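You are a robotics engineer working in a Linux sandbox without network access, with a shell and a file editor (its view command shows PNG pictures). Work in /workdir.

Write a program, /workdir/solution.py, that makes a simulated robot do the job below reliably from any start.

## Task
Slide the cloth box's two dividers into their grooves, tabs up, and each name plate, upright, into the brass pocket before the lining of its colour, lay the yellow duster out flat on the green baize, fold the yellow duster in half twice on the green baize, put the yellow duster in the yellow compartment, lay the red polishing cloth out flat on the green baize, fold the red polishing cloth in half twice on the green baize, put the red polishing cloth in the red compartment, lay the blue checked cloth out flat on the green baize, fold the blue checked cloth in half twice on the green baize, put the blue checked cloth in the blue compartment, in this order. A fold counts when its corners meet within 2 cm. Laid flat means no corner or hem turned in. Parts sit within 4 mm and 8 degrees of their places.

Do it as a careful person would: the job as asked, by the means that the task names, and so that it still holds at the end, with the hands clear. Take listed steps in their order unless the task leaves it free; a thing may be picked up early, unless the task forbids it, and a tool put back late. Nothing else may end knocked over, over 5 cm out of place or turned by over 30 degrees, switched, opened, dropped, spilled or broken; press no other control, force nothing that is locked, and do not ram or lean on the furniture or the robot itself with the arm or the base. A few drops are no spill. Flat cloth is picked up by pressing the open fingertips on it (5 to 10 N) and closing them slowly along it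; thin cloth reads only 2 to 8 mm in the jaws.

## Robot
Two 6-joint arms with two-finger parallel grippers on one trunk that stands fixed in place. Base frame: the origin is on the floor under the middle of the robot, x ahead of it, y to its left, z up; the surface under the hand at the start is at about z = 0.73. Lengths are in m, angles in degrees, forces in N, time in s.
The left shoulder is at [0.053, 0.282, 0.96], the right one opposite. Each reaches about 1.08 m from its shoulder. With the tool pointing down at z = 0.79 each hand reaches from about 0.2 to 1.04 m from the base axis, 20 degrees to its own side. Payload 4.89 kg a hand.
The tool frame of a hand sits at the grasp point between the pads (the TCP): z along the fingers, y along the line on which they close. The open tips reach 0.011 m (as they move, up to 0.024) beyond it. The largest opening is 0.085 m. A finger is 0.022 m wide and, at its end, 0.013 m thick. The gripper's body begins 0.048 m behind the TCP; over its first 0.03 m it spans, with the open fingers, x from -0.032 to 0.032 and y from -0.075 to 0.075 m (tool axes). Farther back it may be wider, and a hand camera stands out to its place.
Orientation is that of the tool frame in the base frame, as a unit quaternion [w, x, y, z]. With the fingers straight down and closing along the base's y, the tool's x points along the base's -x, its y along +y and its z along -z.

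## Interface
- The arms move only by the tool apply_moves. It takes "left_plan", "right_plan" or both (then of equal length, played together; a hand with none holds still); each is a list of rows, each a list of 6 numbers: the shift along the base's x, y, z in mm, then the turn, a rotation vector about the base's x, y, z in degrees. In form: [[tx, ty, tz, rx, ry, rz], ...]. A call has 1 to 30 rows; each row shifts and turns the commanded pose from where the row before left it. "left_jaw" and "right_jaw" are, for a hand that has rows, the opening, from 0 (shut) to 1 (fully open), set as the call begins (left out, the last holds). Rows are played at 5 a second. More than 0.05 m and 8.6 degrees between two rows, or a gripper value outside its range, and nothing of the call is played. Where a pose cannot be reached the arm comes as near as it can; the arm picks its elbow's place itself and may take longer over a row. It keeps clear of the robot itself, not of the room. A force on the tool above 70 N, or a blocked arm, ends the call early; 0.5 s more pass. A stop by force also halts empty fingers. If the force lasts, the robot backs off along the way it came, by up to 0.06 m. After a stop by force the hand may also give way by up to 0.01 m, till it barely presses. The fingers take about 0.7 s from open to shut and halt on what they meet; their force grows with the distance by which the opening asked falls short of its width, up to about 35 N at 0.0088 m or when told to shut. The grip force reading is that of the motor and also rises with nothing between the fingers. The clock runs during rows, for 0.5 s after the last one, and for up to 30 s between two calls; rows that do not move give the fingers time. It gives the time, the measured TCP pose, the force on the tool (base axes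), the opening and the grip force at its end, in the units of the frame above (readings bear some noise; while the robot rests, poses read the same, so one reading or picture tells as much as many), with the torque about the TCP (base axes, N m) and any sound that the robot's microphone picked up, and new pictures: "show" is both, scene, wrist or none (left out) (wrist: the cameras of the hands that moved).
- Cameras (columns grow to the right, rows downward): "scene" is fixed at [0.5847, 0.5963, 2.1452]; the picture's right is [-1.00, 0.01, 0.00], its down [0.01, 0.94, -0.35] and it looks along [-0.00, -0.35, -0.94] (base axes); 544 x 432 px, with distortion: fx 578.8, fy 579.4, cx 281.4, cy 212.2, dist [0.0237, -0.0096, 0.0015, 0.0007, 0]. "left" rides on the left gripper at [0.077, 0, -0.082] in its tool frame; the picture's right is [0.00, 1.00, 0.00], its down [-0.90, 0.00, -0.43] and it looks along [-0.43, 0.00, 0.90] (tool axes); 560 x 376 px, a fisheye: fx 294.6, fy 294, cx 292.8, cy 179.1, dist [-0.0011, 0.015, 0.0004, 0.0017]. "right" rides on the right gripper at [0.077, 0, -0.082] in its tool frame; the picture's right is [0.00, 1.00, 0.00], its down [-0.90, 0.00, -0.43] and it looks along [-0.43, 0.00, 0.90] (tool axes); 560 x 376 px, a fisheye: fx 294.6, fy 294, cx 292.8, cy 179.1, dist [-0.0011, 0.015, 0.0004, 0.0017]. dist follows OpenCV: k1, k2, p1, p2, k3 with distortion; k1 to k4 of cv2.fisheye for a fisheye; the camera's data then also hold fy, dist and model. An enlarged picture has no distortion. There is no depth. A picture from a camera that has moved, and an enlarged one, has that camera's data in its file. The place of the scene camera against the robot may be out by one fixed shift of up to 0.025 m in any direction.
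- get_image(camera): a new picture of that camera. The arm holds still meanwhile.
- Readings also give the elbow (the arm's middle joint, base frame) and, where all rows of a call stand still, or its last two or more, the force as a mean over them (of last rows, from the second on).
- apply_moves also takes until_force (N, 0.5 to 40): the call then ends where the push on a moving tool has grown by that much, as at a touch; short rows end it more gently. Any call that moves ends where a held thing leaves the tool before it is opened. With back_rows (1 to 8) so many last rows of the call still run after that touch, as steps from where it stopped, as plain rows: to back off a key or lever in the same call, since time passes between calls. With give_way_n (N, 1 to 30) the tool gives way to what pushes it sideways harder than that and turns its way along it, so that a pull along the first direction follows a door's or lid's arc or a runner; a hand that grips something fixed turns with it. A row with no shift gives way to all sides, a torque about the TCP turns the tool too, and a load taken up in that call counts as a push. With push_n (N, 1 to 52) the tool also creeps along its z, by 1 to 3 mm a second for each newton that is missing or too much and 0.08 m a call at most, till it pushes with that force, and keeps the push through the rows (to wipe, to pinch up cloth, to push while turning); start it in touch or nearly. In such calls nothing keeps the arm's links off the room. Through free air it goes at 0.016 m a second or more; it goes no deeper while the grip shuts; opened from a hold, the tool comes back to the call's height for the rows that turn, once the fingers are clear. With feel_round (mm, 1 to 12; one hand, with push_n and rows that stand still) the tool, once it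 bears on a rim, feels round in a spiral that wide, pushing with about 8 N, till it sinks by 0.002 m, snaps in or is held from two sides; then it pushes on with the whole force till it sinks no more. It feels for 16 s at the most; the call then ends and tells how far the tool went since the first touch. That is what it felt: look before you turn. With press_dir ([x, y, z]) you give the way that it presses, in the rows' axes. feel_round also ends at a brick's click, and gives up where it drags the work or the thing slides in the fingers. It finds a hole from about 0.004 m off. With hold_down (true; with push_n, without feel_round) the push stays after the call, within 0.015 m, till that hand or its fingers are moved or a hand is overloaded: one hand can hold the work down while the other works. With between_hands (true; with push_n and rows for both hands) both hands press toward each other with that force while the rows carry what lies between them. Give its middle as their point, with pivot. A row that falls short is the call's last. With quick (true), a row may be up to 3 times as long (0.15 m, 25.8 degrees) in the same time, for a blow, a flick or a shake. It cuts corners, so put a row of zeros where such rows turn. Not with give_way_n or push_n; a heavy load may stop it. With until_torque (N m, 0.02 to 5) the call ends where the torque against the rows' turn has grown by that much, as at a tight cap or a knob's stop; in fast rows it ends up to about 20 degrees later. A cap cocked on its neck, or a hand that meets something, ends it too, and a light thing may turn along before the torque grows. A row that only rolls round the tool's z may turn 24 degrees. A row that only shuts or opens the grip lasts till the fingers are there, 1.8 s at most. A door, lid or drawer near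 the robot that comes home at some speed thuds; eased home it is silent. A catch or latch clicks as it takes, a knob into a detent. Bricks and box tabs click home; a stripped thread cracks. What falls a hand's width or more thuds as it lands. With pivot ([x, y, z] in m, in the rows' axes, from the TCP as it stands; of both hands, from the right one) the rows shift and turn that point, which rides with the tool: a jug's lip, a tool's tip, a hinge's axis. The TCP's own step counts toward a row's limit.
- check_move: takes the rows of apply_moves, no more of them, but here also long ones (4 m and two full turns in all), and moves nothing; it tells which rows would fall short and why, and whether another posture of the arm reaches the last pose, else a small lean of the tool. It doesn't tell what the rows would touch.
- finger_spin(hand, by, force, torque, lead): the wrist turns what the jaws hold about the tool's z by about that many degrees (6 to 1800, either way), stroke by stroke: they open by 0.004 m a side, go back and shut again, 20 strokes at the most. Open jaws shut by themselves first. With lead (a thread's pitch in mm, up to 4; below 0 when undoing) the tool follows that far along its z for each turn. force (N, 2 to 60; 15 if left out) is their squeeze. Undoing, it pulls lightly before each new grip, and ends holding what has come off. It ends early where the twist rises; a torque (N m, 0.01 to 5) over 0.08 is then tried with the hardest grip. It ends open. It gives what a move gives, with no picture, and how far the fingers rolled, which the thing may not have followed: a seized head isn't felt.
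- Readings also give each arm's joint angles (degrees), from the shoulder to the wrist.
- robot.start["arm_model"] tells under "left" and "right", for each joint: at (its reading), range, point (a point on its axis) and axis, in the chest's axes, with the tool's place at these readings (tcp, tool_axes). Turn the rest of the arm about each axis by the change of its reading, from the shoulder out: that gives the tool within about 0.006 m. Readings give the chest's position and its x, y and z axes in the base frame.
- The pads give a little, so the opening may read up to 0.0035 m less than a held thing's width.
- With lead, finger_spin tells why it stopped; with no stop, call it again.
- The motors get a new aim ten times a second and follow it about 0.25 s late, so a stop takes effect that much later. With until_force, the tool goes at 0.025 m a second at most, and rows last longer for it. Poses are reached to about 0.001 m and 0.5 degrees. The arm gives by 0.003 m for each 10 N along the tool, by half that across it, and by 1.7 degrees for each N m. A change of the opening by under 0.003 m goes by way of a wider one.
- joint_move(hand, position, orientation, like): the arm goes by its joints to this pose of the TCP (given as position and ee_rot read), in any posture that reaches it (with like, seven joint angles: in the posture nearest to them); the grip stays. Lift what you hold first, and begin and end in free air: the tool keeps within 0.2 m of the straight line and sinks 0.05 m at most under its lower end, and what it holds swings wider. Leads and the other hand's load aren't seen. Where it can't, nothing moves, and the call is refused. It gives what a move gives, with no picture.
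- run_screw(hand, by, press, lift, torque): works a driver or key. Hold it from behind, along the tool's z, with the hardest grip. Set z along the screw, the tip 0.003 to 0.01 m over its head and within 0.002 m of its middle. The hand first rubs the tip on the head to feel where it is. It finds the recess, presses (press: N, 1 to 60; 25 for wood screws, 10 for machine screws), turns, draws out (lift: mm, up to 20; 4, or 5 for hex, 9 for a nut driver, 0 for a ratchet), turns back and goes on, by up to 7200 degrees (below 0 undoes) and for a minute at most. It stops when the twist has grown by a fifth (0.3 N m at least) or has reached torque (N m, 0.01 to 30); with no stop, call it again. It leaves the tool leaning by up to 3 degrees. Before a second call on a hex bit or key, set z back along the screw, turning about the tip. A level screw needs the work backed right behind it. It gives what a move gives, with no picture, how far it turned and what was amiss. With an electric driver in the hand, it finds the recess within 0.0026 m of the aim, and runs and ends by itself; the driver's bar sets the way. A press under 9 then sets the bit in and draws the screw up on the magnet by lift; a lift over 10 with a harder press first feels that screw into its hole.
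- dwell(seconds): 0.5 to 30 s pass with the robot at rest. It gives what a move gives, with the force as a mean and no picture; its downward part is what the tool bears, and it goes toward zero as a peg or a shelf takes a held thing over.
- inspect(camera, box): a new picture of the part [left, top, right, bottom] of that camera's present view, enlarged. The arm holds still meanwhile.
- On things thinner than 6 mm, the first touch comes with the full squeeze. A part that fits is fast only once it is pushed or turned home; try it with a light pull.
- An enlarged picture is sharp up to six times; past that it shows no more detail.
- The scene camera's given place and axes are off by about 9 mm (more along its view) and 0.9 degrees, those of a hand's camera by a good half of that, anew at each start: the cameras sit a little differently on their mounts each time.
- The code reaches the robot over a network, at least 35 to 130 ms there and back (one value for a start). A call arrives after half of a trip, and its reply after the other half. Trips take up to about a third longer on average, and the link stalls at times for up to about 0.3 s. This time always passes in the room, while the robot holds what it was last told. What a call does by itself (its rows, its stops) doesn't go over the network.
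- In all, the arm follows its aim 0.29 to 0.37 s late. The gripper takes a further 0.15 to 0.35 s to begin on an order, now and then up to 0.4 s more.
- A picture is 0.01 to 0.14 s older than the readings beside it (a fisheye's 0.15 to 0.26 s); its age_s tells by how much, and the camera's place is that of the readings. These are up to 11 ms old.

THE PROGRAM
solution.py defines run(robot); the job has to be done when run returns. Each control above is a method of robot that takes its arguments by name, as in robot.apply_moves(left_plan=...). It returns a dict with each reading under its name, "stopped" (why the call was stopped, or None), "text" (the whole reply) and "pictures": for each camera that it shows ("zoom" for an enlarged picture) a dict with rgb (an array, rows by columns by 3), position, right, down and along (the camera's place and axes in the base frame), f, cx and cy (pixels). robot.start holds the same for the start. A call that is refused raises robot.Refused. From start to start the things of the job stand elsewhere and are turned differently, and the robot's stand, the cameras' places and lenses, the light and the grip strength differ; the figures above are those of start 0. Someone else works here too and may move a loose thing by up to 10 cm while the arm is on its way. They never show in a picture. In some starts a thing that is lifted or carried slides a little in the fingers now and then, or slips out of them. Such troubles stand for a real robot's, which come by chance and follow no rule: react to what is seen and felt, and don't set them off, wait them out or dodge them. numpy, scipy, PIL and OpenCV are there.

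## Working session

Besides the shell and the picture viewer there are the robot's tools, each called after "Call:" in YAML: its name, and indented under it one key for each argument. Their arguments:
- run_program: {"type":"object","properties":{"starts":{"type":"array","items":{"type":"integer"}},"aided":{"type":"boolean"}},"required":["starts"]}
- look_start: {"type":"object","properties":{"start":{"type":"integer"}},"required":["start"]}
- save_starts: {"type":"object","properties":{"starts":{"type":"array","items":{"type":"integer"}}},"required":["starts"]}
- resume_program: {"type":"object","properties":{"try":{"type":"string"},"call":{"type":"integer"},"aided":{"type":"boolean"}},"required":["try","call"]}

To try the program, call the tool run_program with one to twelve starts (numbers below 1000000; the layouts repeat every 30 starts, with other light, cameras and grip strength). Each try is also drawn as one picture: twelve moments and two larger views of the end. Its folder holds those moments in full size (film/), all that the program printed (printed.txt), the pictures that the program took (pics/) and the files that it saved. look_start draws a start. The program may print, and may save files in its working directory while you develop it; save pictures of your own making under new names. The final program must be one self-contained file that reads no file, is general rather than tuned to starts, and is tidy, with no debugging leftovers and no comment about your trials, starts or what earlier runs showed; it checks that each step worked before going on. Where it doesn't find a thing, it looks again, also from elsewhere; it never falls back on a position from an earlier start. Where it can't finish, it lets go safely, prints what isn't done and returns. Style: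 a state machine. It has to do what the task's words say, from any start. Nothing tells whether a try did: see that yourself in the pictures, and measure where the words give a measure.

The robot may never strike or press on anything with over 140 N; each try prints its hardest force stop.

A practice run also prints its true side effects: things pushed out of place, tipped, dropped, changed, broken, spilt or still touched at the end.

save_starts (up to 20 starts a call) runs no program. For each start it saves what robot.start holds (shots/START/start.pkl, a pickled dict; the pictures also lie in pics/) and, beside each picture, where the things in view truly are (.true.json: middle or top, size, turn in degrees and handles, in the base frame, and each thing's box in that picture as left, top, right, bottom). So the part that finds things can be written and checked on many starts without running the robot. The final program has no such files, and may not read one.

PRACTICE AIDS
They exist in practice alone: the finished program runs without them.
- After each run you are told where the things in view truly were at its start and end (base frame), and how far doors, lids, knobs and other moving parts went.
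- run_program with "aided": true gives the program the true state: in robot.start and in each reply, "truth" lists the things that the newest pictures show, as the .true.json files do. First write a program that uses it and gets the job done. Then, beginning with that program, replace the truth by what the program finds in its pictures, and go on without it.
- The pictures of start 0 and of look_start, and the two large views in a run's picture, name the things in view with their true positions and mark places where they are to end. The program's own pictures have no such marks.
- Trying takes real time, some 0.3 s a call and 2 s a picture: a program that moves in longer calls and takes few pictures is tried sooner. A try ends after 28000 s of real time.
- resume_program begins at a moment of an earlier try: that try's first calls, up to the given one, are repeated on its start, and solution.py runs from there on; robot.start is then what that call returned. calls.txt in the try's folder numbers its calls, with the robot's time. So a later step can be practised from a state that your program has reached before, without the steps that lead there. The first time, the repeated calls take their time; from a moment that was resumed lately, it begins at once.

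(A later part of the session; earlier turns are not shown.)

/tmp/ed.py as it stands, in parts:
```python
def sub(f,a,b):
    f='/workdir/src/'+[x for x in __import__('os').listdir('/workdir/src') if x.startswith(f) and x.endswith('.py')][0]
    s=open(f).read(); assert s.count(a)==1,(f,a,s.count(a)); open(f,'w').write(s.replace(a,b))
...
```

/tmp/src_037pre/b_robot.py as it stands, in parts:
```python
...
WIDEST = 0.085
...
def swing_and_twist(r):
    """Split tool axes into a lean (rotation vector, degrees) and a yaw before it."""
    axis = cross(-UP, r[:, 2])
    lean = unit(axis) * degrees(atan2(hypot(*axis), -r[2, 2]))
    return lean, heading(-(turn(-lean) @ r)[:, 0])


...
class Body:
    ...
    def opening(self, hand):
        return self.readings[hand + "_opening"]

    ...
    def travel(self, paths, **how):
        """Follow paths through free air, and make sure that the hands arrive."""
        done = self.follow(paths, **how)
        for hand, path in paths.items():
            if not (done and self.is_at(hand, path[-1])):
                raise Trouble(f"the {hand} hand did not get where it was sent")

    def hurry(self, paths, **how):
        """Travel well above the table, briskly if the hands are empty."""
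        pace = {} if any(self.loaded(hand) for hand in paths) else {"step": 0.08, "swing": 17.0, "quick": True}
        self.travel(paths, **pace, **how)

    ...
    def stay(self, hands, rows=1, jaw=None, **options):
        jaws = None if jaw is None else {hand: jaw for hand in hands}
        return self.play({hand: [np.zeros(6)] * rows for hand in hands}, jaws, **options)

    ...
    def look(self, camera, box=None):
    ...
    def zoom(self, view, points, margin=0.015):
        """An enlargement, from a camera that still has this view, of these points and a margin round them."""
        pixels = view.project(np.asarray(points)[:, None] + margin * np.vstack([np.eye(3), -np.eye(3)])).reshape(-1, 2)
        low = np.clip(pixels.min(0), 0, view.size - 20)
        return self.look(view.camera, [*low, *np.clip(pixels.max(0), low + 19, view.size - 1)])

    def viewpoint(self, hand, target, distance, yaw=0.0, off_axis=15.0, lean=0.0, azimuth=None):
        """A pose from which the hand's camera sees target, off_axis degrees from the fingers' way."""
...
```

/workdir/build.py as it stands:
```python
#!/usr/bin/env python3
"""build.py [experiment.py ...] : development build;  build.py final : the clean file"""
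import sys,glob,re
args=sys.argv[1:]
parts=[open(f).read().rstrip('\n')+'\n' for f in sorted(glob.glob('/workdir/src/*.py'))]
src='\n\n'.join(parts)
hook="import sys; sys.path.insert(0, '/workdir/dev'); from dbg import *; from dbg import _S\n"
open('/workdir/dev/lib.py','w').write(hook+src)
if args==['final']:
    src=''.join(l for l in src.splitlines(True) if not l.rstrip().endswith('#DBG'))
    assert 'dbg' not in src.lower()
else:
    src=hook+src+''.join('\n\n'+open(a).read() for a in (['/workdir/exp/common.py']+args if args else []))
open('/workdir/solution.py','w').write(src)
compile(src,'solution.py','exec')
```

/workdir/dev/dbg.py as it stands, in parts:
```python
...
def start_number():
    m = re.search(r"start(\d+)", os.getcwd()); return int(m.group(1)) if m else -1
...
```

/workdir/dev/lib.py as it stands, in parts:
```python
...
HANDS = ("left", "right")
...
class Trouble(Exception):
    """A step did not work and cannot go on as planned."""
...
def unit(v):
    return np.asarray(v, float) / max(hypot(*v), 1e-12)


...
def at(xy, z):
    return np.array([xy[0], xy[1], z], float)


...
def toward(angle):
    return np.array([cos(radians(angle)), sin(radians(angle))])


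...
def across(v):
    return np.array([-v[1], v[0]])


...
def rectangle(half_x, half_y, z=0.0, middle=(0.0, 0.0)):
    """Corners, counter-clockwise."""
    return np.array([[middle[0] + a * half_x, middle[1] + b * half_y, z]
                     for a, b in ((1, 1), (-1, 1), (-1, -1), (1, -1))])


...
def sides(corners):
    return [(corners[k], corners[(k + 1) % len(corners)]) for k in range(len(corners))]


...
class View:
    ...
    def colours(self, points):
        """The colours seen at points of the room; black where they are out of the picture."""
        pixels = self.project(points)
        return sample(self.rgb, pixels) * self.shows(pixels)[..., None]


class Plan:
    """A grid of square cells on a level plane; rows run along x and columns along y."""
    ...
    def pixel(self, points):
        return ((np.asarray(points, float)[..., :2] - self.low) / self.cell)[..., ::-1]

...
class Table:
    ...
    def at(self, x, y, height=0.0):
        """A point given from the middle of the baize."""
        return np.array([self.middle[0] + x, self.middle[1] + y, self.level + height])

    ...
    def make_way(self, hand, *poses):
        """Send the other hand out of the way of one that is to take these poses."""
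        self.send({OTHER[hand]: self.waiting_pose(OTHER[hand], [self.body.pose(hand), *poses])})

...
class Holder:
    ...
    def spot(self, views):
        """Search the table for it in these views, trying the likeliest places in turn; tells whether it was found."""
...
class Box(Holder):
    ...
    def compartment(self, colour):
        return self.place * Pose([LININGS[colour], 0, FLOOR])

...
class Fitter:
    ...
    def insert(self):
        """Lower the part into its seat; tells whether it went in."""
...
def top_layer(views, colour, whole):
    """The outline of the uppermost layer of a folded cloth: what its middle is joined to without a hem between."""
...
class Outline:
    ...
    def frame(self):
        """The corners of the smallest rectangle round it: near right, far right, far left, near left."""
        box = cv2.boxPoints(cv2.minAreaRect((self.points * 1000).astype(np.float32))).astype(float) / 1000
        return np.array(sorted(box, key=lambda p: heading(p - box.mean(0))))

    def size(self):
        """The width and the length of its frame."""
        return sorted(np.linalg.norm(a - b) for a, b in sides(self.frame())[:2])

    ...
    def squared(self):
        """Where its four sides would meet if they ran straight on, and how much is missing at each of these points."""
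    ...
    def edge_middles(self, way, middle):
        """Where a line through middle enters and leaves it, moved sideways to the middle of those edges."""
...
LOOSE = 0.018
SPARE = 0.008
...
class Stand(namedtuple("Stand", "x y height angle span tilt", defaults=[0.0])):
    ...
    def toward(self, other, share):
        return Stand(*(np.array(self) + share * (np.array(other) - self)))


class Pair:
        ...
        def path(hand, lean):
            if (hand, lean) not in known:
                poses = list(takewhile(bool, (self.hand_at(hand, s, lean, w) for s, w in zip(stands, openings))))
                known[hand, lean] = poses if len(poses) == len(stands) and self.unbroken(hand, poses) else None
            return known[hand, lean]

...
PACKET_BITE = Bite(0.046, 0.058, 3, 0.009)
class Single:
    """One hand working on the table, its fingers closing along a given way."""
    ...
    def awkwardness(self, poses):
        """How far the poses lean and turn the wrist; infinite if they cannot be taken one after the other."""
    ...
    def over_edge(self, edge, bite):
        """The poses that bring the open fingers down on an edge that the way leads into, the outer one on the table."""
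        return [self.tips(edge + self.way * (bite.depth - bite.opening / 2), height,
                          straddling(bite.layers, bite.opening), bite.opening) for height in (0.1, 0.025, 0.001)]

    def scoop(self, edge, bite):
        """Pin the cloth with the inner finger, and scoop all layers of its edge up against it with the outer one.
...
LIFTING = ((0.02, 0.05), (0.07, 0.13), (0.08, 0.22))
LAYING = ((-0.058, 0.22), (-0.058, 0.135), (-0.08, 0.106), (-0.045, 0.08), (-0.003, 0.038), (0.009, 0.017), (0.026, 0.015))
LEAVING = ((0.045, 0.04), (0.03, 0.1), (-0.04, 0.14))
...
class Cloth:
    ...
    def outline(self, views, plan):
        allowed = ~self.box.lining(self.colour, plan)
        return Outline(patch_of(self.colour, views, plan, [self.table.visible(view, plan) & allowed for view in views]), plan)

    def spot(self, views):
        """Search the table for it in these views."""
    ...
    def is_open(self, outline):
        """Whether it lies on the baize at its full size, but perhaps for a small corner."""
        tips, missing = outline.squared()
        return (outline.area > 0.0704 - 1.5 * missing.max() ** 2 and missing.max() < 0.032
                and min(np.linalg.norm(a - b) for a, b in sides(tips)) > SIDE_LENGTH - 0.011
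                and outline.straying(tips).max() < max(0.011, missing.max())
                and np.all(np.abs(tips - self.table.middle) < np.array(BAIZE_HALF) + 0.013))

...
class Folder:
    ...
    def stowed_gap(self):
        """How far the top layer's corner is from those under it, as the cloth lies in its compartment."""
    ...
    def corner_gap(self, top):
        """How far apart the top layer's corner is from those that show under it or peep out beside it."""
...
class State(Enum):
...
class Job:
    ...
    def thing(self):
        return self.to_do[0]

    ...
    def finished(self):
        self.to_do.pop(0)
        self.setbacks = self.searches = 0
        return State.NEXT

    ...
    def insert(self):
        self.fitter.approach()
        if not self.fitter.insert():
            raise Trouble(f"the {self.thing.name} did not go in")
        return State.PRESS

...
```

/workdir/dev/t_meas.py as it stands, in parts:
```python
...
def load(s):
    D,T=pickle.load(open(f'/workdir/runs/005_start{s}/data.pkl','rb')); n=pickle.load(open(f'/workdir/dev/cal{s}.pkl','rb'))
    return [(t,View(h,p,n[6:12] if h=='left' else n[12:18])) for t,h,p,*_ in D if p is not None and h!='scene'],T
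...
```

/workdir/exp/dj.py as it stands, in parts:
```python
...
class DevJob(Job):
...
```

View /workdir/v/b.png

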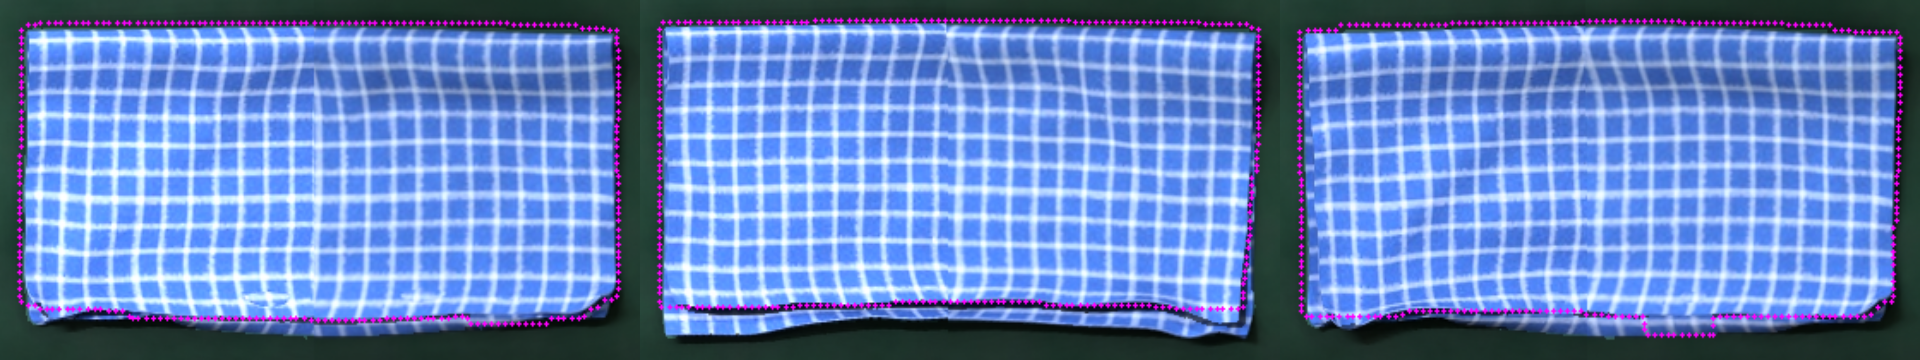

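View /workdir/v/a.png

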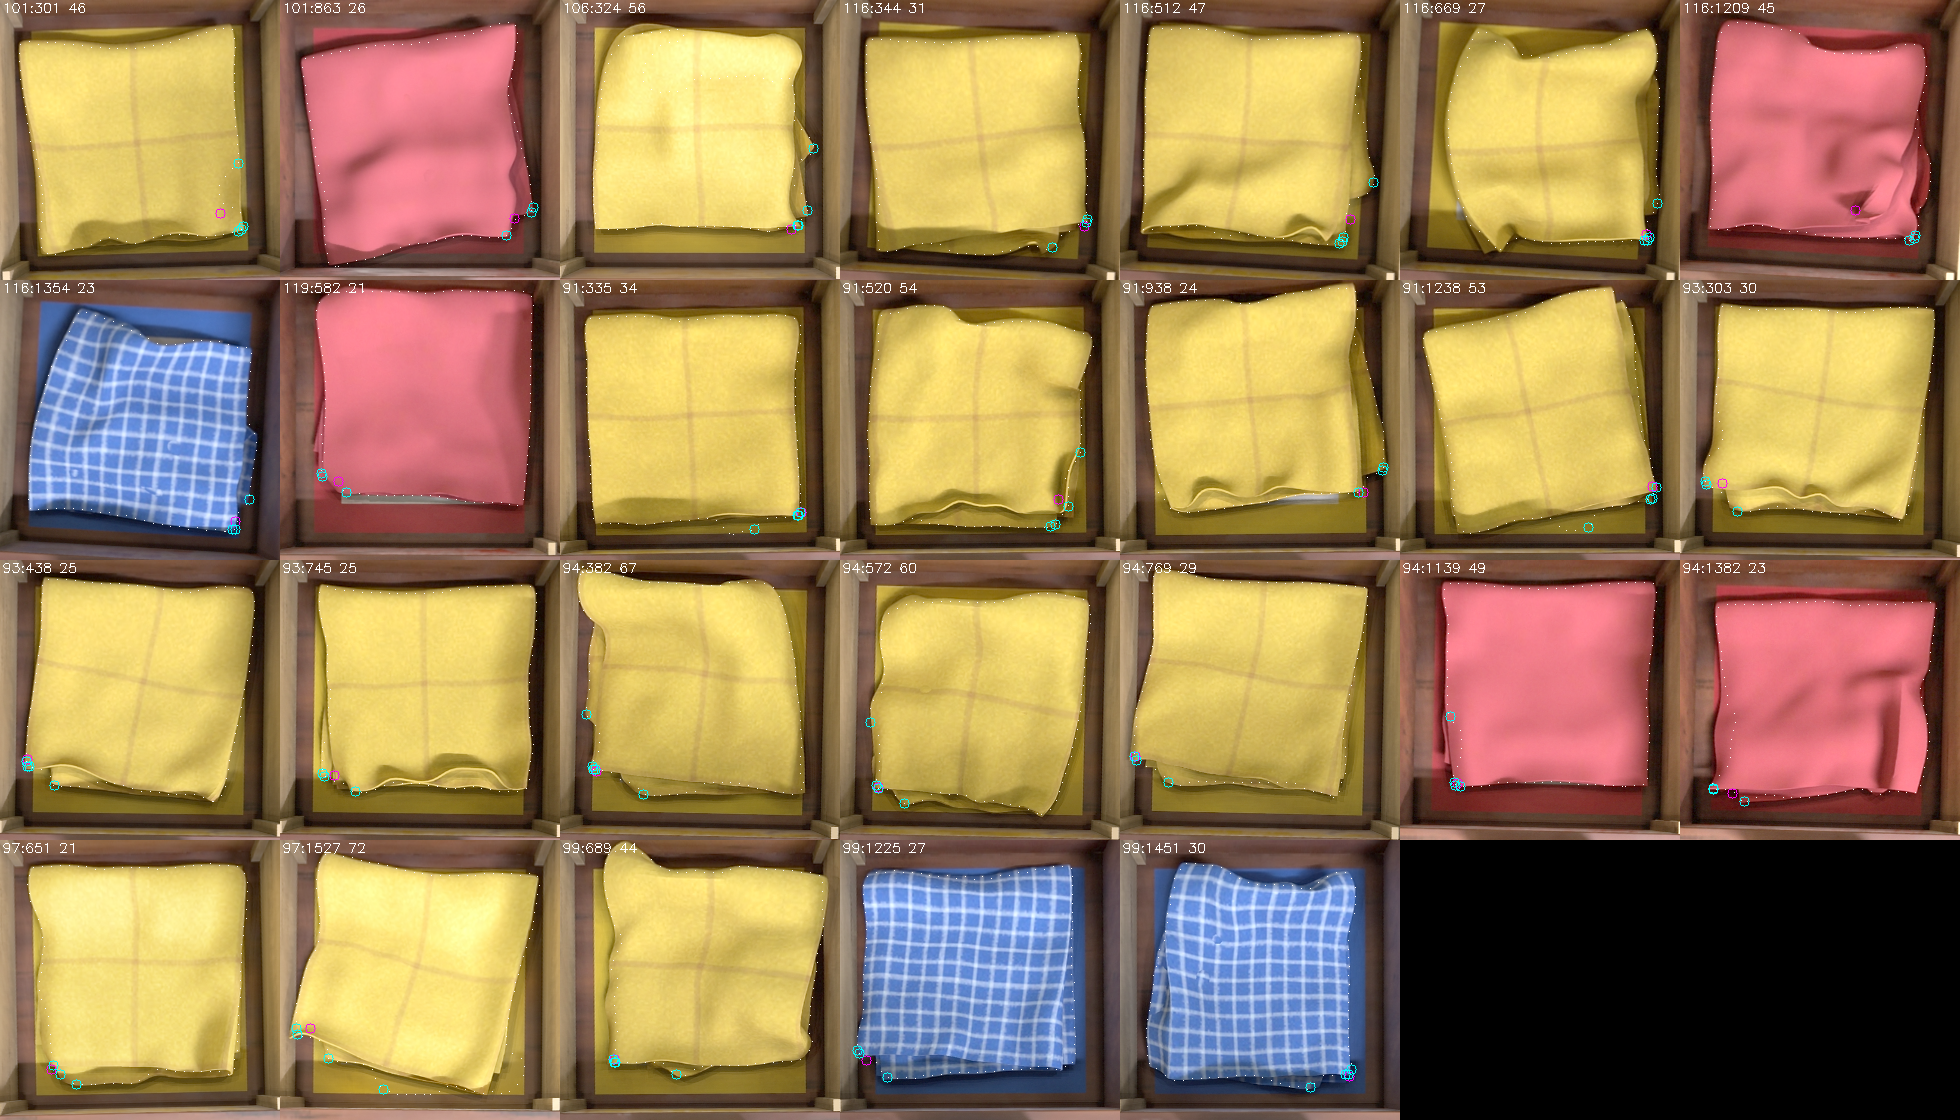

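```bash
cd /workdir; cat > /tmp/p2.py <<'E'
import sys; sys.path.insert(0,'/workdir/dev')
from ed import sub
sub('g_','''        self.nearly_flat = 0
        self.missed = False
''','''        self.nearly_flat = self.turned_in = 0
        self.missed = False
''')
sub('g_','''        at the second go the stroking finger comes down on the roll itself.
        """
        tip, missing = max(zip(*outline.squared()), key=lambda corner: corner[1])
        stubborn = self.nearly_flat > 2 and 0.012 < missing < 0.04
        if not (stubborn or self.is_open(outline)) or self.tried[-2:] == ["corner"] * 2:
            return False
        way, again = unit(np.sign(tip - self.middle)), self.tried[-1:] == ["corner"]
''','''        at every second go the stroking finger comes down on the roll itself. That goes on as long as it helps.
        """
        tips, gaps = outline.squared()
        tip, missing = tips[np.argmax(gaps)], gaps.max()
        before, self.turned_in = self.turned_in, np.maximum(gaps, 0.005).sum()
        goes = len(list(takewhile(lambda kind: kind == "corner", reversed(self.tried))))
        stubborn = self.nearly_flat > 2 and 0.012 < missing < 0.04
        if not (stubborn or self.is_open(outline)) or goes >= (7 if self.turned_in < before - 0.0008 else 2):
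            return False
        way, again = unit(np.sign(tip - self.middle)), goes % 2 == 1
''')
sub('g_','''        """Places to pinch a heap at, as (point, way into it); those farthest from its middle tend to come first.
''','''        """Places to pinch a heap at, as (point, way into it); free ones far from its middle tend to come first.
''')
sub('g_','''        ends = sorted(outline.points[list(picks)],
                      key=lambda p: -np.linalg.norm(p - outline.middle) * self.rng.uniform(0.85, 1.15))
''','''        ends = sorted(outline.points[list(picks)],
                      key=lambda p: (self.body.gap([at(p, self.table.level + 0.01)]) < 0.02,
                                     -np.linalg.norm(p - outline.middle) * self.rng.uniform(0.85, 1.15)))
''')
sub('g_','''pair.plan([end], [LOOSE + SPARE / 2])''','''pair.plan([end], [LOOSE + SPARE / 3])''')
sub('f_','SPARE = 0.008','SPARE = 0.018')
E
python3 /tmp/p2.py; grep -n "def gap" -A14 src/b_robot.py; grep -n "def sweep" -A16 src/b_robot.py; grep -n "def straddling" -A5 src/*.py
cat > exp/e29.py <<'E'
SEED=100
KINDS={'S':0.012,'T':0.03,'Q':None}
class BenchFolder(Folder):
    loose=None; kind='S'
    def options(self,centre,way,hands,leans,flips=(-1,1)):
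        loose=self.loose if self.loose is not None else across(self.way)*np.sign(across(self.way)[0])
        off=KINDS[self.kind]; out=[]
        if off is None:
            into=-unit(self.way+loose); edge=self.whole.points[np.argmin(self.whole.points@into)]; side=0; off=0
            ways=[unit(way+s*across(way)) for s in(1,-1)]
            lift=[(f*1.3,h*1.18) for f,h in LIFTING]
            lay=[(-0.08,0.26),(-0.08,0.185),(-0.105,0.15),(-0.06,0.11),(0.005,0.048),(0.03,0.019),(0.052,0.015),(0.068,0.04),(0.055,0.1),(-0.03,0.14)]
        else:
            into=-self.way; edge=self.whole.edge_middles(into,self.whole.frame().mean(axis=0))[0]+off*loose; side=np.sign(across(into)@loose)
            ways=[way]; lift=LIFTING; lay=LAYING+LEAVING
        for hand,quarter,flip,w in product(hands,(90,-90),flips,ways):
            taker=Single(self.body,self.table,hand,into,quarter)
            layer,aside=Single(self.body,self.table,hand,w,flip*quarter),flip*side*across(w)
            up=[taker.tips(edge+into*(PACKET_BITE.depth+far),height) for far,height in lift]
            for lean in leans:
                down=[layer.tips(centre[:2]+w*far+off*aside,height,lean,LOOSE) for far,height in lay]
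                if all(down):
                    cost=taker.awkwardness(taker.over_edge(edge,PACKET_BITE)+up+down)+lean+10*flip
                    out.append((cost,taker,edge,up,down,aside+w*(1 if side else 1.41))); break
        cost,*best=min(out,key=lambda o:o[0],default=[np.inf])
        if cost==np.inf: raise Trouble('no hand '+self.kind)
        dbg("carry",self.kind,best[0].hand,best[0].quarter,cost,swing_and_twist(best[3][-1].r),best[4])
        return best
    def carrying(self):
        place=self.cloth.box.compartment(self.cloth.colour)
        return self.options(place.p,place.r[:2,1]*np.sign(place.r[0,1]),HANDS,range(0,49,8))
    def on_table(self,n):
        body,table,c=self.body,self.table,self.cloth; spot=table.at(-0.035,0.315); hand='left'
        t,edge,up,down,self.open_corner=self.options(spot,toward(0),[hand],(16,24),(-1,))
        dbg('TRY',self.kind,n)
        table.make_way(hand,*down); t.scoop(edge,PACKET_BITE); grip=body.opening(hand)
        body.travel({hand:up},step=0.03); body.travel({hand:down[:1]},step=0.035,rest=2)
        body.travel({hand:down[1:3]},step=0.02)
        body.travel({hand:down[3:7]},step=0.01,until_force=10); body.stay([hand],1,jaw=LOOSE); body.travel({hand:down[7:]},step=0.02)
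        body.hurry({hand:[body.viewpoint(hand,spot,0.27,-t.quarter,10)]},jaws={hand:WIDEST},rest=2)
        v=body.zoom(body.look(hand),rectangle(0.1,0.1,table.level,spot[:2]))
        self.whole=c.outline([v],Plan(spot[:2]-0.13,spot[:2]+0.13,table.level+0.004,0.001)); c.middle=self.whole.middle
        _S['corners']=[]
        try: gap=self.corner_gap(top_layer([v],c.colour,self.whole))
        except (Astray,ValueError): gap=np.inf
        plan=Plan(self.whole.middle-0.1,self.whole.middle+0.1,table.level+0.004,0.0008)
        im=np.ascontiguousarray(np.uint8(np.clip(v.colours(plan.points)*1.1,0,255)))
        for p in _S['corners']: cv2.circle(im,tuple(int(x) for x in plan.pixel(p)),3,(255,0,255),1)
        im=im[::-1,::-1,::-1]
        cv2.imwrite(f'dbg/lay_{self.kind}_{n}_{_S["n"]:04d}_{grip*1000:.1f}_{min(gap,0.099)*1000:.0f}.jpg',im if self.open_corner[1]<0 else im[:,::-1])
        dbg('CARRIED',self.kind,n,round(grip,4),round(gap,4),np.array(self.whole.size()),round(self.whole.area,4))
        axes=[unit(b-a) for a,b in sides(self.whole.frame())]
        self.way=max(axes,key=lambda w:w[0]); self.loose=across(self.way)*np.sign(across(self.way)@self.open_corner)
        return gap
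Folder=BenchFolder
class LayJob(DevJob):
    def stow(self):
        f=self.folder; self.thing.tried=[]
        for n in (1,2):
            f.kind=self.kinds[self.k%3]; self.k+=1
            if f.on_table(n)>0.02: return State.FETCH
            if self.body.readings['t']>self.cap-60: break
        f.kind=self.kinds[self.k%3]; self.k+=1
        dbg('TRY',f.kind,'box'); f.stow()
        return State.CHECK_STOWED
    def check_stowed(self):
        gap=self.folder.stowed_gap(); dbg('BOXED',self.folder.kind,round(gap,4))
        return self.finished()
    def fallback_from(self,state,trouble):
        return State.FETCH if state is State.STOW else DevJob.fallback_from(self,state,trouble)
def run(robot):
    S=start_number()
    j=LayJob(robot); j.kinds=['STQ','SQT'][S%2]; j.k=S//2; j.rigid=False; j.rotate=False; j.cap=900
    j.run()
E
python3 build.py exp/dj.py exp/e29.py; cat dev/t_cloth.py | head -50; ls dev/cal | tr '\n' ' '
```

```text
161:    def gap(self, points, without=()):
162-        """The gap between these points and the nearest obstacle; obstacles are lists of (pose, half size)."""
163-        middle, gap = points.mean(axis=0), np.inf
164-        for name, blocks in self.obstacles.items():
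165-            for place, half in blocks if name not in without else ():
166-                if np.max(np.abs((middle - place.p) @ place.r) - half) < 0.13:
167-                    out = np.abs((points - place.p) @ place.r) - half
168-                    gap = min(gap, np.min(np.linalg.norm(np.maximum(out, 0), axis=1) + np.minimum(out.max(axis=1), 0)))
169-        return gap
170-
171-    def room(self, pose, opening, without=()):
172-        """The gap round a hand at this pose."""
173-        return self.gap(pose(hand_points(opening)), without)
174-
175-    def outward(self, hand, point):
254:    def sweep(self, ways, first, last, layers=0):
255-        """Pressing down, go from one opening to another with one finger at rest; ways point to the other finger.
256-
257-        If the finger at rest stands on layers of cloth, the hand leans so that the other one stays on the table.
258-        """
259-        openings = np.linspace(first, last, int(np.ceil(abs(last - first) / 0.012)) + 1)
260-        for before, after in zip(openings, openings[1:]):
261-            lean = straddling(layers, after) - straddling(layers, before)
262-            rows = {hand: [np.r_[way * 500 * (after - before), 0, across(way) * lean, 0], np.zeros(6)]
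263-                    for hand, way in ways.items()}
264-            self.play(rows, {hand: after for hand in ways}, push_n=9 if layers and after < before else 7)
265-
266-    def drag(self, shifts):
267-        """Press the shut fingertips on cloth, slide it along by these shifts, and lift them off."""
268-        self.press(list(shifts))
269-        self.shift({hand: at(shift, 0) for hand, shift in shifts.items()}, step=0.005, push_n=5)
270-        self.shift({hand: 0.04 * UP for hand in shifts})
src/b_robot.py:37:def straddling(layers, opening):
src/b_robot.py-38-    """The lean at which one fingertip rests on so many layers of cloth, and the other on the table beside them."""
src/b_robot.py-39-    return min(degrees(0.00095 * layers / (max(opening, 0.006) + 0.013)), 9.0)
src/b_robot.py-40-
src/b_robot.py-41-
src/b_robot.py-42-def swing_and_twist(r):
from fake import *
import types,time,dbg as D
from multiprocessing import Pool
def one(n):
    job,T=make2(n); R=job.body.robot; m=job.table.middle; out=[]; box=job.box
    box.parts=dict(zip(job.to_do[:5],box.grooves+[box.pockets[c] for c in COLOURS])); box.put(box.place)
    L.dbg=lambda *a: out.append(a[1][0]+str(round(a[3]))+'/'+str(round(float(np.linalg.norm(a[4][0]))))) if a[0]=='carry' else None
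    L.dbg_outline=lambda *a:None
    sq=lambda x0,x1,y0,y1:np.array([(x0,y0),(x1,y0),(x1,y1),(x0,y1)])+m+[-0.012*(n%30 in(7,16,28)),0]
    for c in job.cloths:
        def world(*a): R.polys=[(c.colour,sq(*a))]
        try:
            world(-0.136,0.136,-0.136,0.136); o,_=c.look(); assert c.is_open(o) or n in(7,16,28); tips,_=o.squared()
            if c.colour=='red':
                for k in range(4):
                    o2=types.SimpleNamespace(squared=lambda:(tips,0.015*np.eye(4)[k]),area=0.07); c.nearly_flat=4; c.is_open=lambda o:True; c.tried=['corner'] if k%2 else []
                    try: out.append(f'e{k}{int(c.smooth(o2))}')
                    except Trouble as e: out.append(f'!ear{k}')
            if c.colour=='blue':
                c.nearly_flat=5; c.tried=[]; c.pair.stretch=lambda:0.24; c.spread(o); out.append(str(c.tried)); o,_=c.look()
            f=Folder(c,o)
            if c.colour=='red': f.fold_once()
            world(0,0.136,-0.136,0.136); g=f.first_gap()
            if c.colour=='red':
                try: f.match_first()
                except Trouble as e: out.append('!drag')
            f.fold_twice(); world(0,0.136,*((0,0.136) if f.end==0 else (-0.136,0))); g2=f.second_gap(); f.match_second(); R.polys=[]; f.stow(); pc=box.compartment(c.colour).p; R.polys=[(c.colour,rectangle(0.068,0.068,0,pc)[:,:2])]; g3=f.stowed_gap(); R.grab=True; h=c.catch(c.find()); out.append('fetch %s'%np.round((job.body.pose(h).p-pc)[:2]*1000)); c.trail(h); out.append('g3=%.0f'%(g3*1000))
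            assert max(g,g2)<0.01,(g,g2)
        except (Trouble,AssertionError) as e: out.append(f'!!{c.colour} {e}')
    return f'{n} {np.round(m,2)} t{R.t:.0f} '+' | '.join(out)
with Pool(2) as p:
    for l in p.map(one,[int(a) for a in sys.argv[1:]] or range(30)): print(l)
0.pkl 1.pkl 19.pkl 2.pkl 26.pkl 3.pkl 4.pkl 5.pkl 6.pkl 7.pkl 8.pkl 9.pkl gains.pkl s0.pkl s11.pkl s12.pkl s16.pkl s17.pkl s19.pkl s2.pkl s21.pkl s26.pkl s27.pkl s28.pkl s3.pkl s4.pkl s61.pkl s65.pkl s66.pkl s68.pkl s7.pkl s70.pkl s73.pkl s74.pkl s75.pkl s78.pkl s80.pkl s82.pkl s83.pkl s9.pkl 
```

```bash
cd /workdir; sed -i 's/self.body.gap(\[at(p, self.table.level + 0.01)\]) < 0.02/self.body.gap(at(p, self.table.level + 0.01)[None]) < 0.02/' src/g_cloth.py; sed -n 95,239p src/c_table.py; sed -n 100,160p src/b_robot.py; sed -n 205,253p src/b_robot.py; sed -n 271,312p src/b_robot.py
```

```text
        arm, lifted = self.body.arms[hand], Pose(at(pose.p, max(pose.p[2], self.level + height)), pose.r)
        drawn = (lifted.shifted(at(unit((arm.base - pose.p)[:2]) * far, 0)) for far in np.arange(0, 0.06, 0.005))
        return next((pose for pose in drawn if arm.slack(pose) > 0), lifted)

    def untangle(self):
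        """Move the hands up and apart by small steps, one at a time, until the arms are well clear of each other."""
        body = self.body
        for _ in range(8):
            poses = {hand: body.pose(hand) for hand in HANDS}
            if body.clearance(poses) > 0.04:
                return
            steps = [{hand: poses[hand].shifted(0.04 * unit(way))} for hand in HANDS
                     for way in product((-1, 0, 1), (-1, 0, 1), (0, 1)) if any(way)]
            for step in sorted(steps, key=lambda step: -body.clearance({**poses, **step})):
                (hand, pose), = step.items()
                if body.reaches(hand, pose) and body.room(pose, body.jaws[hand]) > 0.003 and body.passable({hand: [pose]}):
                    body.follow({hand: [pose]}, step=0.02)
                    break

    def set_down(self, hand):
        """Lower what a hand holds until it touches, let go of it, and rise."""
        body = self.body
        body.shift({hand: (self.level + 0.03 - body.pose(hand).p[2]) * UP}, step=0.005, until_force=3)
        body.stay([hand], 1, jaw=body.opening(hand) + 0.015)
        body.shift({hand: 0.08 * UP})

    def supports(self, points, margin):
        """Which of these points are over the table, at least so far from its edges."""
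        (low, high), points = self.bounds, np.asarray(points)[..., :2]
        return np.all((points > low + margin) & (points < high - margin), axis=-1)

    def find_baize(self):
        body = self.body
        views = [View(camera, picture) for camera, picture in body.robot.start["pictures"].items()]
        middle = green_middle(views)
        for sideways in (0.12, 0.12, -0.2):
            if middle is not None:
                break
            body.shift({hand: [0, sideways * SIDE[hand], 0] for hand in HANDS})
            views += [body.look(camera) for camera in HANDS + ("scene",)]
            middle = green_middle(views[-3:])
            middle = green_middle(views) if middle is None else middle
        if middle is None:
            raise Trouble("the green baize was not found")
        self.middle, self.level = middle, NOMINAL_LEVEL

    def survey(self):
        """Find the baize, calibrate both hand cameras on it, and feel the table's height."""
        body = self.body
        self.find_baize()
        views = []
        for hand in HANDS:
            poses = [body.viewpoint(hand, self.at(0, 0), distance, yaw * SIDE[hand], 17, lean)
                     for yaw, distance, lean in ((70, 0.30, 0), (0, 0.27, 14), (-70, 0.30, 0), (0, 0.37, 0))]
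            self.make_way(hand, *poses)
            for pose in poses:
                self.send({hand: pose}, rest=2)
                views.append(body.look(hand))
        for hand in HANDS:
            self.balance(hand, [view for view in views if view.camera == hand])
        baize, _ = calibrate(views, self.middle, self.level, 0.02)
        self.middle, self.level = baize.p[:2], baize.p[2]
        hand = "right" if body.reaches("right", Pose(self.at(0, -0.1, 0.1), pointing())) else "left"
        self.level = self.feel_level(hand)
        baize, mounts = calibrate(views, self.middle, self.level, 1e-6)
        self.middle = baize.p[:2]
        body.mounts.update(mounts)
        self.near = self.find_near_edge(views)
        body.wall = self.near + TABLE_DEPTH - 0.01
        dbg("table", self.middle, self.level, self.near)  #DBG
        return views

    def balance(self, camera, views):
        """Set a camera's colours, and those of its views, so that the table top beside the baize is grey."""
        points = [self.at(x, y) for x, y in product(np.linspace(-0.13, 0.13, 20), (-0.23, -0.21, 0.21, 0.23, 0.25))]
        colours = np.vstack([view.colours(points) for view in views])
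        white = np.median(colours[coloured(colours, "pale")], axis=0)
        self.body.gains[camera] = white.mean() / white
        for view in views:
            view.rgb = balanced(view.rgb, self.body.gains[camera])

    def feel_level(self, hand):
        body = self.body
        spot = Pose(self.at(0, 0.1 * SIDE[hand], 0.125), pointing())
        self.bring(hand, spot, 0.02)
        body.travel({hand: [Pose(at(spot.p, self.level + tip_reach(0.02) + 0.012), spot.r)]}, step=0.03)
        if body.shift({hand: -0.024 * UP}, step=0.003, until_force=3):
            raise Trouble("the table was not felt where it was seen")
        body.stay([hand], 3)
        level = body.pose(hand).p[2] - tip_reach(0.02)
        dbg("touch", level, body.force(hand))  #DBG
        body.shift({hand: 0.1 * UP}, jaws={hand: WIDEST})
        return level

    def find_near_edge(self, views):
        edge = Edge(at((0, 0.17), 0), at((0, -0.17), 0), lambda a, b: coloured(a, "pale") & (a.sum(-1) > 1.1 * b.sum(-1)))
        guess = Pose(self.at(-BAIZE_HALF[0] - 0.017, 0))
        return fit_edges(views, [edge], lambda numbers: guess.shifted([numbers[0], 0, 0]), [0.01], [0.008, 0.002]).place.p[0]

    @property
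    def bounds(self):
        """Two opposite corners of the table top."""
        return (np.array([self.near, self.middle[1] - TABLE_HALF_WIDTH]),
                np.array([self.near + TABLE_DEPTH, self.middle[1] + TABLE_HALF_WIDTH]))

    def overview(self, ahead=0.0):
        """Four views that cover the table between them."""
        views = []
        for sideways in (0.16, 0.4):
            self.send({hand: self.body.viewpoint(hand, self.at(ahead, sideways * SIDE[hand]), 0.48, 0, 14)
                       for hand in HANDS}, jaws={hand: WIDEST for hand in HANDS}, rest=2)
            views += [self.body.look(hand) for hand in HANDS]
        return views

    def nearest_hand(self, point):
        return min(HANDS, key=lambda hand: np.linalg.norm(self.body.arms[hand].base[:2] - point[:2]))

    def close_views(self, point, distance, apart, hand=None):
        """Two views of a point, from either side of it."""
        body, hand = self.body, hand or self.nearest_hand(point)
        views = []
        for side in sorted((-1, 1), key=lambda side: side * (point[1] - body.pose(hand).p[1])):
            pose = body.viewpoint(hand, point + [0, side * apart / 2, 0], distance, 0, 16)
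            self.bring(hand, pose, WIDEST, rest=2)
            views.append(body.look(hand))
        return views

    def free(self, plan, margin=0.002, without=()):
        """The cells of a plan that no obstacle stands on."""
        mask = np.ones(plan.shape, bool)
        for name, blocks in self.body.obstacles.items():
            for place, half in blocks if name not in without else ():
                mask &= ~plan.region(place(rectangle(*half[:2] + margin)))
        return mask

    def visible(self, view, plan):
        """The cells of a plan that a view shows, with no obstacle on or before them."""
        mask, eye, level = view.sees(plan.points), view.pose.p, plan.points[0, 0, 2]
        for blocks in self.body.obstacles.values():
            for place, half in blocks:
                corners = place(np.array(list(product(*zip(-half - 0.003, half + 0.003)))))
                if half[2] > 0.005:
                    shadow = eye + (corners - eye) * (level - eye[2]) / (corners[:, 2:] - eye[2])
                    mask &= ~plan.region(cv2.convexHull(shadow[:, :2].astype(np.float32))[:, 0])
        return mask
    def yaw(self, pose):
        """The tool's yaw, counted so that equal steps of it do not cross the wrist's stop."""
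        ahead = self.heading(pose)
        return ahead + wrap(swing_and_twist(pose.r)[1] - ahead)

    def between(self, a, b, steps):
        """Poses from a to b, both included, in equal steps."""
        ends = [np.r_[pose.p, swing_and_twist(pose.r)[0], self.yaw(pose)] for pose in (a, b)]
        return [Pose(n[:3], turn(n[3:6]) @ pointing(n[6])) for n in np.linspace(*ends, steps + 1)]


class Body:
    """The robot: moves by poses, and takes pictures with corrected cameras."""

    def __init__(self, robot):
        self.robot = robot
        self.readings = robot.start
        chest = np.array(robot.start["chest position"])
        self.arms = {hand: Arm(robot.start["arm_model"][hand], chest) for hand in HANDS}
        self.mounts = {camera: np.zeros(6) for camera in HANDS + ("scene",)}
        self.gains = {camera: np.ones(3) for camera in self.mounts}
        self.jaws = {hand: WIDEST for hand in HANDS}
        self.obstacles = {}
        self.wall = np.inf

    def pose(self, hand):
        w, x, y, z = self.readings[hand + "_ee_rot"]
        return Pose(self.readings[hand + "_position"], Rotation.from_quat([x, y, z, w]).as_matrix())

    def opening(self, hand):
        return self.readings[hand + "_opening"]

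    def is_at(self, hand, pose, distance=0.015, angle=5.0):
        here = self.pose(hand)
        return np.linalg.norm(here.p - pose.p) < distance and np.linalg.norm(turn_between(here.r, pose.r)) < angle

    def force(self, hand):
        return np.array(self.readings.get(hand + "_mean force", self.readings[hand + "_contact_force"]))

    def reaches(self, hand, pose):
        """Whether an arm can take this pose and stay off the wall behind the table."""
        arm = self.arms[hand]
        if arm.slack(pose) <= 0:
            return False
        return pose.p[0] < self.wall - 0.25 or np.max(arm.balls(pose)[FINGER_BALLS:] @ [1, 0, 0, 1]) < self.wall

    def passable(self, paths):
        """Whether the robot itself finds these paths in reach, from where its hands are."""
        rows = self.rows_along(paths, 0.5, 60.0)
        try:
            reply = self.robot.check_move(**{hand + "_plan": np.array(r[:30]).tolist() for hand, r in rows.items()})
        except self.robot.Refused:
            return False
        dbg("check", reply["text"][:150])  #DBG
        return "every row is in reach" in reply["text"]

    def clearance(self, poses):
        """The gap between the two arms at these poses."""
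        a, b = (self.arms[hand].balls(poses[hand]) for hand in HANDS)
        return np.min(np.linalg.norm(a[:, None, :3] - b[:, :3], axis=2) - a[:, None, 3] - b[:, 3])

            count = int(np.ceil(count))
            for hand, goal in goals.items():
                marks = self.arms[hand].between(last[hand], goal, count)
                rows[hand] += [np.r_[(b.p - a.p) * 1000, turn_between(a.r, b.r)] for a, b in zip(marks, marks[1:])]
            last = goals
        return rows

    def follow(self, paths, step=0.045, swing=8.0, jaws=None, rest=0, **options):
        """Lead hands through lists of poses; tells whether no stop came in between."""
        rows = self.rows_along(paths, step, swing)
        dbg_goal(self, paths)  #DBG
        for hand in rows:
            rows[hand] += [np.zeros(6)] * rest
        return self.play(rows, jaws, **options)

    def travel(self, paths, **how):
        """Follow paths through free air, and make sure that the hands arrive."""
        done = self.follow(paths, **how)
        for hand, path in paths.items():
            if not (done and self.is_at(hand, path[-1])):
                raise Trouble(f"the {hand} hand did not get where it was sent")

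    def hurry(self, paths, **how):
        """Travel well above the table, briskly if the hands are empty."""
        pace = {} if any(self.loaded(hand) for hand in paths) else {"step": 0.08, "swing": 17.0, "quick": True}
        self.travel(paths, **pace, **how)

    def shift(self, shifts, step=0.045, jaws=None, **options):
        """Shift hands from their commanded places."""
        count = max(1, int(np.ceil(max(np.linalg.norm(s) for s in shifts.values()) / step)))
        return self.play({hand: [np.r_[np.asarray(s) * 1000 / count, 0, 0, 0]] * count
                          for hand, s in shifts.items()}, jaws, **options)

    def stay(self, hands, rows=1, jaw=None, **options):
        jaws = None if jaw is None else {hand: jaw for hand in hands}
        return self.play({hand: [np.zeros(6)] * rows for hand in hands}, jaws, **options)

    def press(self, hands):
        """Bear down with the fingertips on what lies just under them."""
        for _ in range(6):
            if all(self.force(hand)[2] > 3 for hand in hands):
                break
            self.stay(hands, 2, push_n=7)

    def pinch(self, hands):
        """Press the open fingertips down on cloth, and close them along it."""
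        self.press(hands)
        self.stay(hands, 2, jaw=0, push_n=7)


    def loaded(self, hand):
        """Whether the fingers are shut on something."""
        return self.jaws[hand] == 0 and self.opening(hand) > 0.0006

    def look(self, camera, box=None):
        if box is None:
            reply = self.robot.get_image(camera=camera)
            _S["truth"] = reply.get("truth"); note_truth(reply)  #DBG
            picture = reply["pictures"][camera]
        else:
            picture = self.robot.inspect(camera=camera, box=[int(v) for v in box])["pictures"]["zoom"]
        grip = (self.pose(camera), self.opening(camera)) if camera in HANDS else None
        dbg_view(camera, picture, np.r_[self.mounts[camera], self.gains[camera]], grip)  #DBG
        return View(camera, picture, self.mounts[camera], self.gains[camera], grip)

    def zoom(self, view, points, margin=0.015):
        """An enlargement, from a camera that still has this view, of these points and a margin round them."""
        pixels = view.project(np.asarray(points)[:, None] + margin * np.vstack([np.eye(3), -np.eye(3)])).reshape(-1, 2)
        low = np.clip(pixels.min(0), 0, view.size - 20)
        return self.look(view.camera, [*low, *np.clip(pixels.max(0), low + 19, view.size - 1)])

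    def viewpoint(self, hand, target, distance, yaw=0.0, off_axis=15.0, lean=0.0, azimuth=None):
        """A pose from which the hand's camera sees target, off_axis degrees from the fingers' way."""
        sight = turn([0, -off_axis, 0]) @ UP
        away = self.outward(hand, target)
        for more in range(0, 61, 3):
            r = pointing(yaw, lean, yaw if azimuth is None else azimuth)
            r = turn(at(-across(toward(away)), 0) * more) @ r
            pose = Pose(np.asarray(target) - r @ (distance * sight + CAMERA), r)
            if self.reaches(hand, pose):
                return pose
        raise Trouble(f"the {hand} hand cannot get a view of that place")

    def stance(self, hand, point, yaw=0.0, lean=0.0, azimuth=0.0):
        """A pose with the TCP at point, leaned away from the shoulder no more than it takes."""
        away = at(-across(toward(self.outward(hand, point))), 0)
        for more in range(0, 76, 3):
            pose = Pose(point, turn(away * more) @ pointing(yaw, lean, azimuth))
            if self.reaches(hand, pose):
                return pose
        raise Trouble(f"the {hand} hand cannot reach that place")
```

```bash
cd /workdir; grep -n "^class Block" -A50 src/d_things.py | head -110; grep -n "^class PlateBlock" -A12 src/d_things.py; grep -n "def at(" -A4 src/a_geometry.py; cat dev/fake.py | head -70; python3 - <<'E'
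import json,glob
for s in (3,6,10,12,13,20,24,27):
    f=glob.glob(f'/workdir/shots/{s}/pics/*scene*.true.json')[0]; T={t['name']:t for t in json.load(open(f))['things']}
    print(s,T['green baize']['top'][:2],T['blue checked cloth']['centre'][:2],T.get('red name plate',{}).get('centre'))
E
```

```text
137:class Block(Holder):
138-    """An oak block with slots along its x, in which parts stand at first."""
139-
140-    viewing = (0.28, 0.14)
141-
142-    def __init__(self, body, table, name, half, slots):
143-        super().__init__(body, table)
144-        self.name, self.slots = name, slots
145-        self.marks = [(any_of("oak"), ring(*np.array(half) - 0.006, 0.02)),
146-                      (none_of("oak"), ring(*np.array(half) + 0.01, 0.015))]
147-        self.edges = silhouette(*half, 0, 0.02, bounding("oak"))
148-        self.solids = [solid(0, 0, *half, 0.02)]
149-
150-    def put(self, place):
151-        """It looks the same from both sides, and is taken to have turned by as little as may be."""
152-        super().put(place * HALF_TURN if self.place and abs(wrap(place.yaw - self.place.yaw)) > 90 else place)
153-
154-
155-class PlateBlock(Block):
156-    def __init__(self, body, table):
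157-        super().__init__(body, table, "plate block", (0.045, 0.07), [Pose([0, y, 0.004]) for y in (-0.048, 0, 0.048)])
158-        self.marks += [(any_of("oak", *COLOURS), np.vstack([slot(ring(0.03, 0, 0.04)) for slot in self.slots]))]
159-
160-    def stock(self, views, parts):
161-        """Work out in which slots these plates stand."""
162-        shares = {part: [part.shown(views, self.place * slot) for slot in self.slots] for part in parts}
163-        dbg("stock", {p.name: np.round(v, 2) for p, v in shares.items()})  #DBG
164-        for part in parts:
165-            self.give(part)
166-        self.parts = {part: self.slots[np.argmax(found)] for part, found in shares.items() if max(found) > 0.5}
167-        self.put(self.place)
168-
169-
170-class SlottedBlock(Block):
171-    def __init__(self, body, table):
172-        super().__init__(body, table, "slotted block", (0.1, 0.04), [Pose([0, y, 0.005]) for y in (-0.022, 0.022)])
173-
174-    def stock(self, views, parts):
175-        self.parts = dict(zip(parts, self.slots[-len(parts):]))
176-        self.put(self.place)
177-
178-
179-class Part:
180-    """A flat part; its origin is the middle of its foot, x runs along it and y through it."""
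181-
182-    def __init__(self, name, colour, length, thickness, heights, entry, drop, play, spans, word=None):
183-        """heights are those of its ends and of its middle.
184-
185-        entry is the depth of its seat, drop how much of that it may slide down by itself, and
186-        play how much longer the seat is. spans are the places where fingers can take it by two
187-        opposite edges, as (x, z, the axis across, width), and word is what is written on it.
155:class PlateBlock(Block):
156-    def __init__(self, body, table):
157-        super().__init__(body, table, "plate block", (0.045, 0.07), [Pose([0, y, 0.004]) for y in (-0.048, 0, 0.048)])
158-        self.marks += [(any_of("oak", *COLOURS), np.vstack([slot(ring(0.03, 0, 0.04)) for slot in self.slots]))]
159-
160-    def stock(self, views, parts):
161-        """Work out in which slots these plates stand."""
162-        shares = {part: [part.shown(views, self.place * slot) for slot in self.slots] for part in parts}
163-        dbg("stock", {p.name: np.round(v, 2) for p, v in shares.items()})  #DBG
164-        for part in parts:
165-            self.give(part)
166-        self.parts = {part: self.slots[np.argmax(found)] for part, found in shares.items() if max(found) > 0.5}
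167-        self.put(self.place)
40:def at(xy, z):
41-    return np.array([xy[0], xy[1], z], float)
42-
43-
44-def heading(v):
"""a kinematic stand-in for dry runs: perfect arms, flat painted world"""
import sys; sys.path.insert(0,'/workdir/dev')
import lib as L; from lib import *; from dbg import _S; _S['off']=True
import pickle; from lay import truth
RGB={'yellow':(200,160,40),'red':(170,50,55),'blue':(50,90,170),'green':(45,95,65)}
class Fake:
    class Refused(Exception): pass
    def __init__(s,n):
        s.start=pickle.load(open(f'/workdir/shots/{n}/start.pkl','rb')); s.r=dict(s.start); s.T=truth(n); s.polys=[]; s.t=0; s.calls=0
        s.P={h:Pose(s.r[h+'_position'],pointing()) for h in HANDS}; s.w={h:0.085 for h in HANDS}
        s.cam={h:s.P[h].inverse()*View(h,s.start['pictures'][h]).given for h in HANDS}; s.trace=[]
    def apply_moves(s,**k):
        stopped=None
        for h in HANDS:
            rows=k.get(h+'_plan',[]); assert len(rows)<=30
            if k.get('until_force',99)<10 and rows: rows=rows[:2]; stopped='touch'
            for r in rows:
                lim=3 if k.get('quick') else 1; assert np.linalg.norm(r[:3])<=50*lim+1e-6 and np.linalg.norm(r[3:])<=8.6*lim+1e-6,r
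                s.P[h]=Pose(s.P[h].p+np.array(r[:3])/1000,turn(r[3:])@s.P[h].r)
            if h+'_jaw' in k: assert rows; s.w[h]=max(k[h+'_jaw']*0.085,0.003)
            x,y,z,w=Rotation.from_matrix(s.P[h].r).as_quat()
            s.r.update({h+'_position':s.P[h].p.tolist(),h+'_ee_rot':[w,x,y,z],h+'_opening':s.w[h],h+'_contact_force':[0,0,7 if 'push_n' in k else 0]})
        s.t+=0.7+0.2*max(len(k.get(h+'_plan',[])) for h in HANDS); s.calls+=1; s.r.update(stopped=stopped,t=s.t,text=''); s.trace.append(dict(s.P)); return dict(s.r)
    def check_move(s,**k): return {'text':'every row is in reach'}
    def get_image(s,camera):
        p=dict(s.start['pictures'][camera]); c=s.P[camera]*s.cam[camera]
        p.update(position=c.p,right=c.r[:,0],down=c.r[:,1],along=c.r[:,2]); v=View(camera,p); im=np.full((376,560,3),190,np.uint8)
        b=np.array(s.T['green baize']['top'][:2])
        for col,poly in [('green',rectangle(*BAIZE_HALF,0,b))]+s.polys:
            pts=np.vstack([np.linspace(at(a,0.732),at(b,0.732),30) for a,b in sides(poly)]); cv2.fillPoly(im,[np.round(v.project(pts)*16).astype(np.int32)],RGB[col],cv2.LINE_AA,4)
        p['rgb']=im; return {'pictures':{camera:p}}
def make(n):
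    R=Fake(n); body=Body(R); table=Table(body); T=R.T; table.middle=np.array(T['green baize']['top'][:2]); table.level=0.73; table.near=table.middle[0]-0.1675; body.wall=table.near+0.53
    c=np.array(T['yellow compartment']['top']); box=Pose.flat(c[0],c[1],table.level,T['cloth box']['yaw'])
    B=lambda P,x,y,hx,hy,h:(P*Pose([x,y,0]),np.array([hx,hy,h]))
    body.obstacles['box']=[B(box,0,0,0.269,0.0955,0.05)]+[B(box,x,-0.1,0.0435,0.0095,0.026) for x in (-0.176,0,0.176)]+[B(box,x,-0.0965,0.035,0.008,0.07) for x in (-0.176,0,0.176)]
    return body,table,T
def make2(n):
    R=Fake(n); R.inspect=lambda camera,box:{'pictures':{'zoom':R.get_image(camera)['pictures'][camera]}}
    job=Job(R); body,table,box=job.body,job.table,job.box; T=R.T
    table.middle=np.array(T['green baize']['top'][:2]); table.level=0.73; table.near=table.middle[0]-0.1675; body.wall=table.near+0.53
    C={c:np.array(T[c+' compartment']['top']) for c in COLOURS}; yaw=T['cloth box']['yaw']; yaw+=180*(toward(yaw)@(C['blue']-C['red'])[:2]<0)
    box.place=Pose.flat(*C['yellow'][:2],0.73,yaw); box.fit=lambda v:True
    return job,T
3 [0.467, 0.34] [0.478, 0.039] [0.41, -0.113, 0.766]
6 [0.518, -0.06] [0.52, -0.344] [0.508, -0.443, 0.766]
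10 [0.518, 0.09] [0.499, -0.184] [0.438, -0.361, 0.766]
12 [0.518, -0.06] [0.522, -0.349] [0.494, -0.454, 0.766]
13 [0.618, -0.01] [0.641, -0.282] [0.6, -0.395, 0.766]
20 [0.618, -0.01] [0.616, -0.322] [0.601, -0.444, 0.766]
24 [0.568, -0.01] [0.578, -0.28] [0.529, -0.405, 0.766]
27 [0.618, -0.01] [0.634, -0.297] [0.636, -0.42, 0.766]
```

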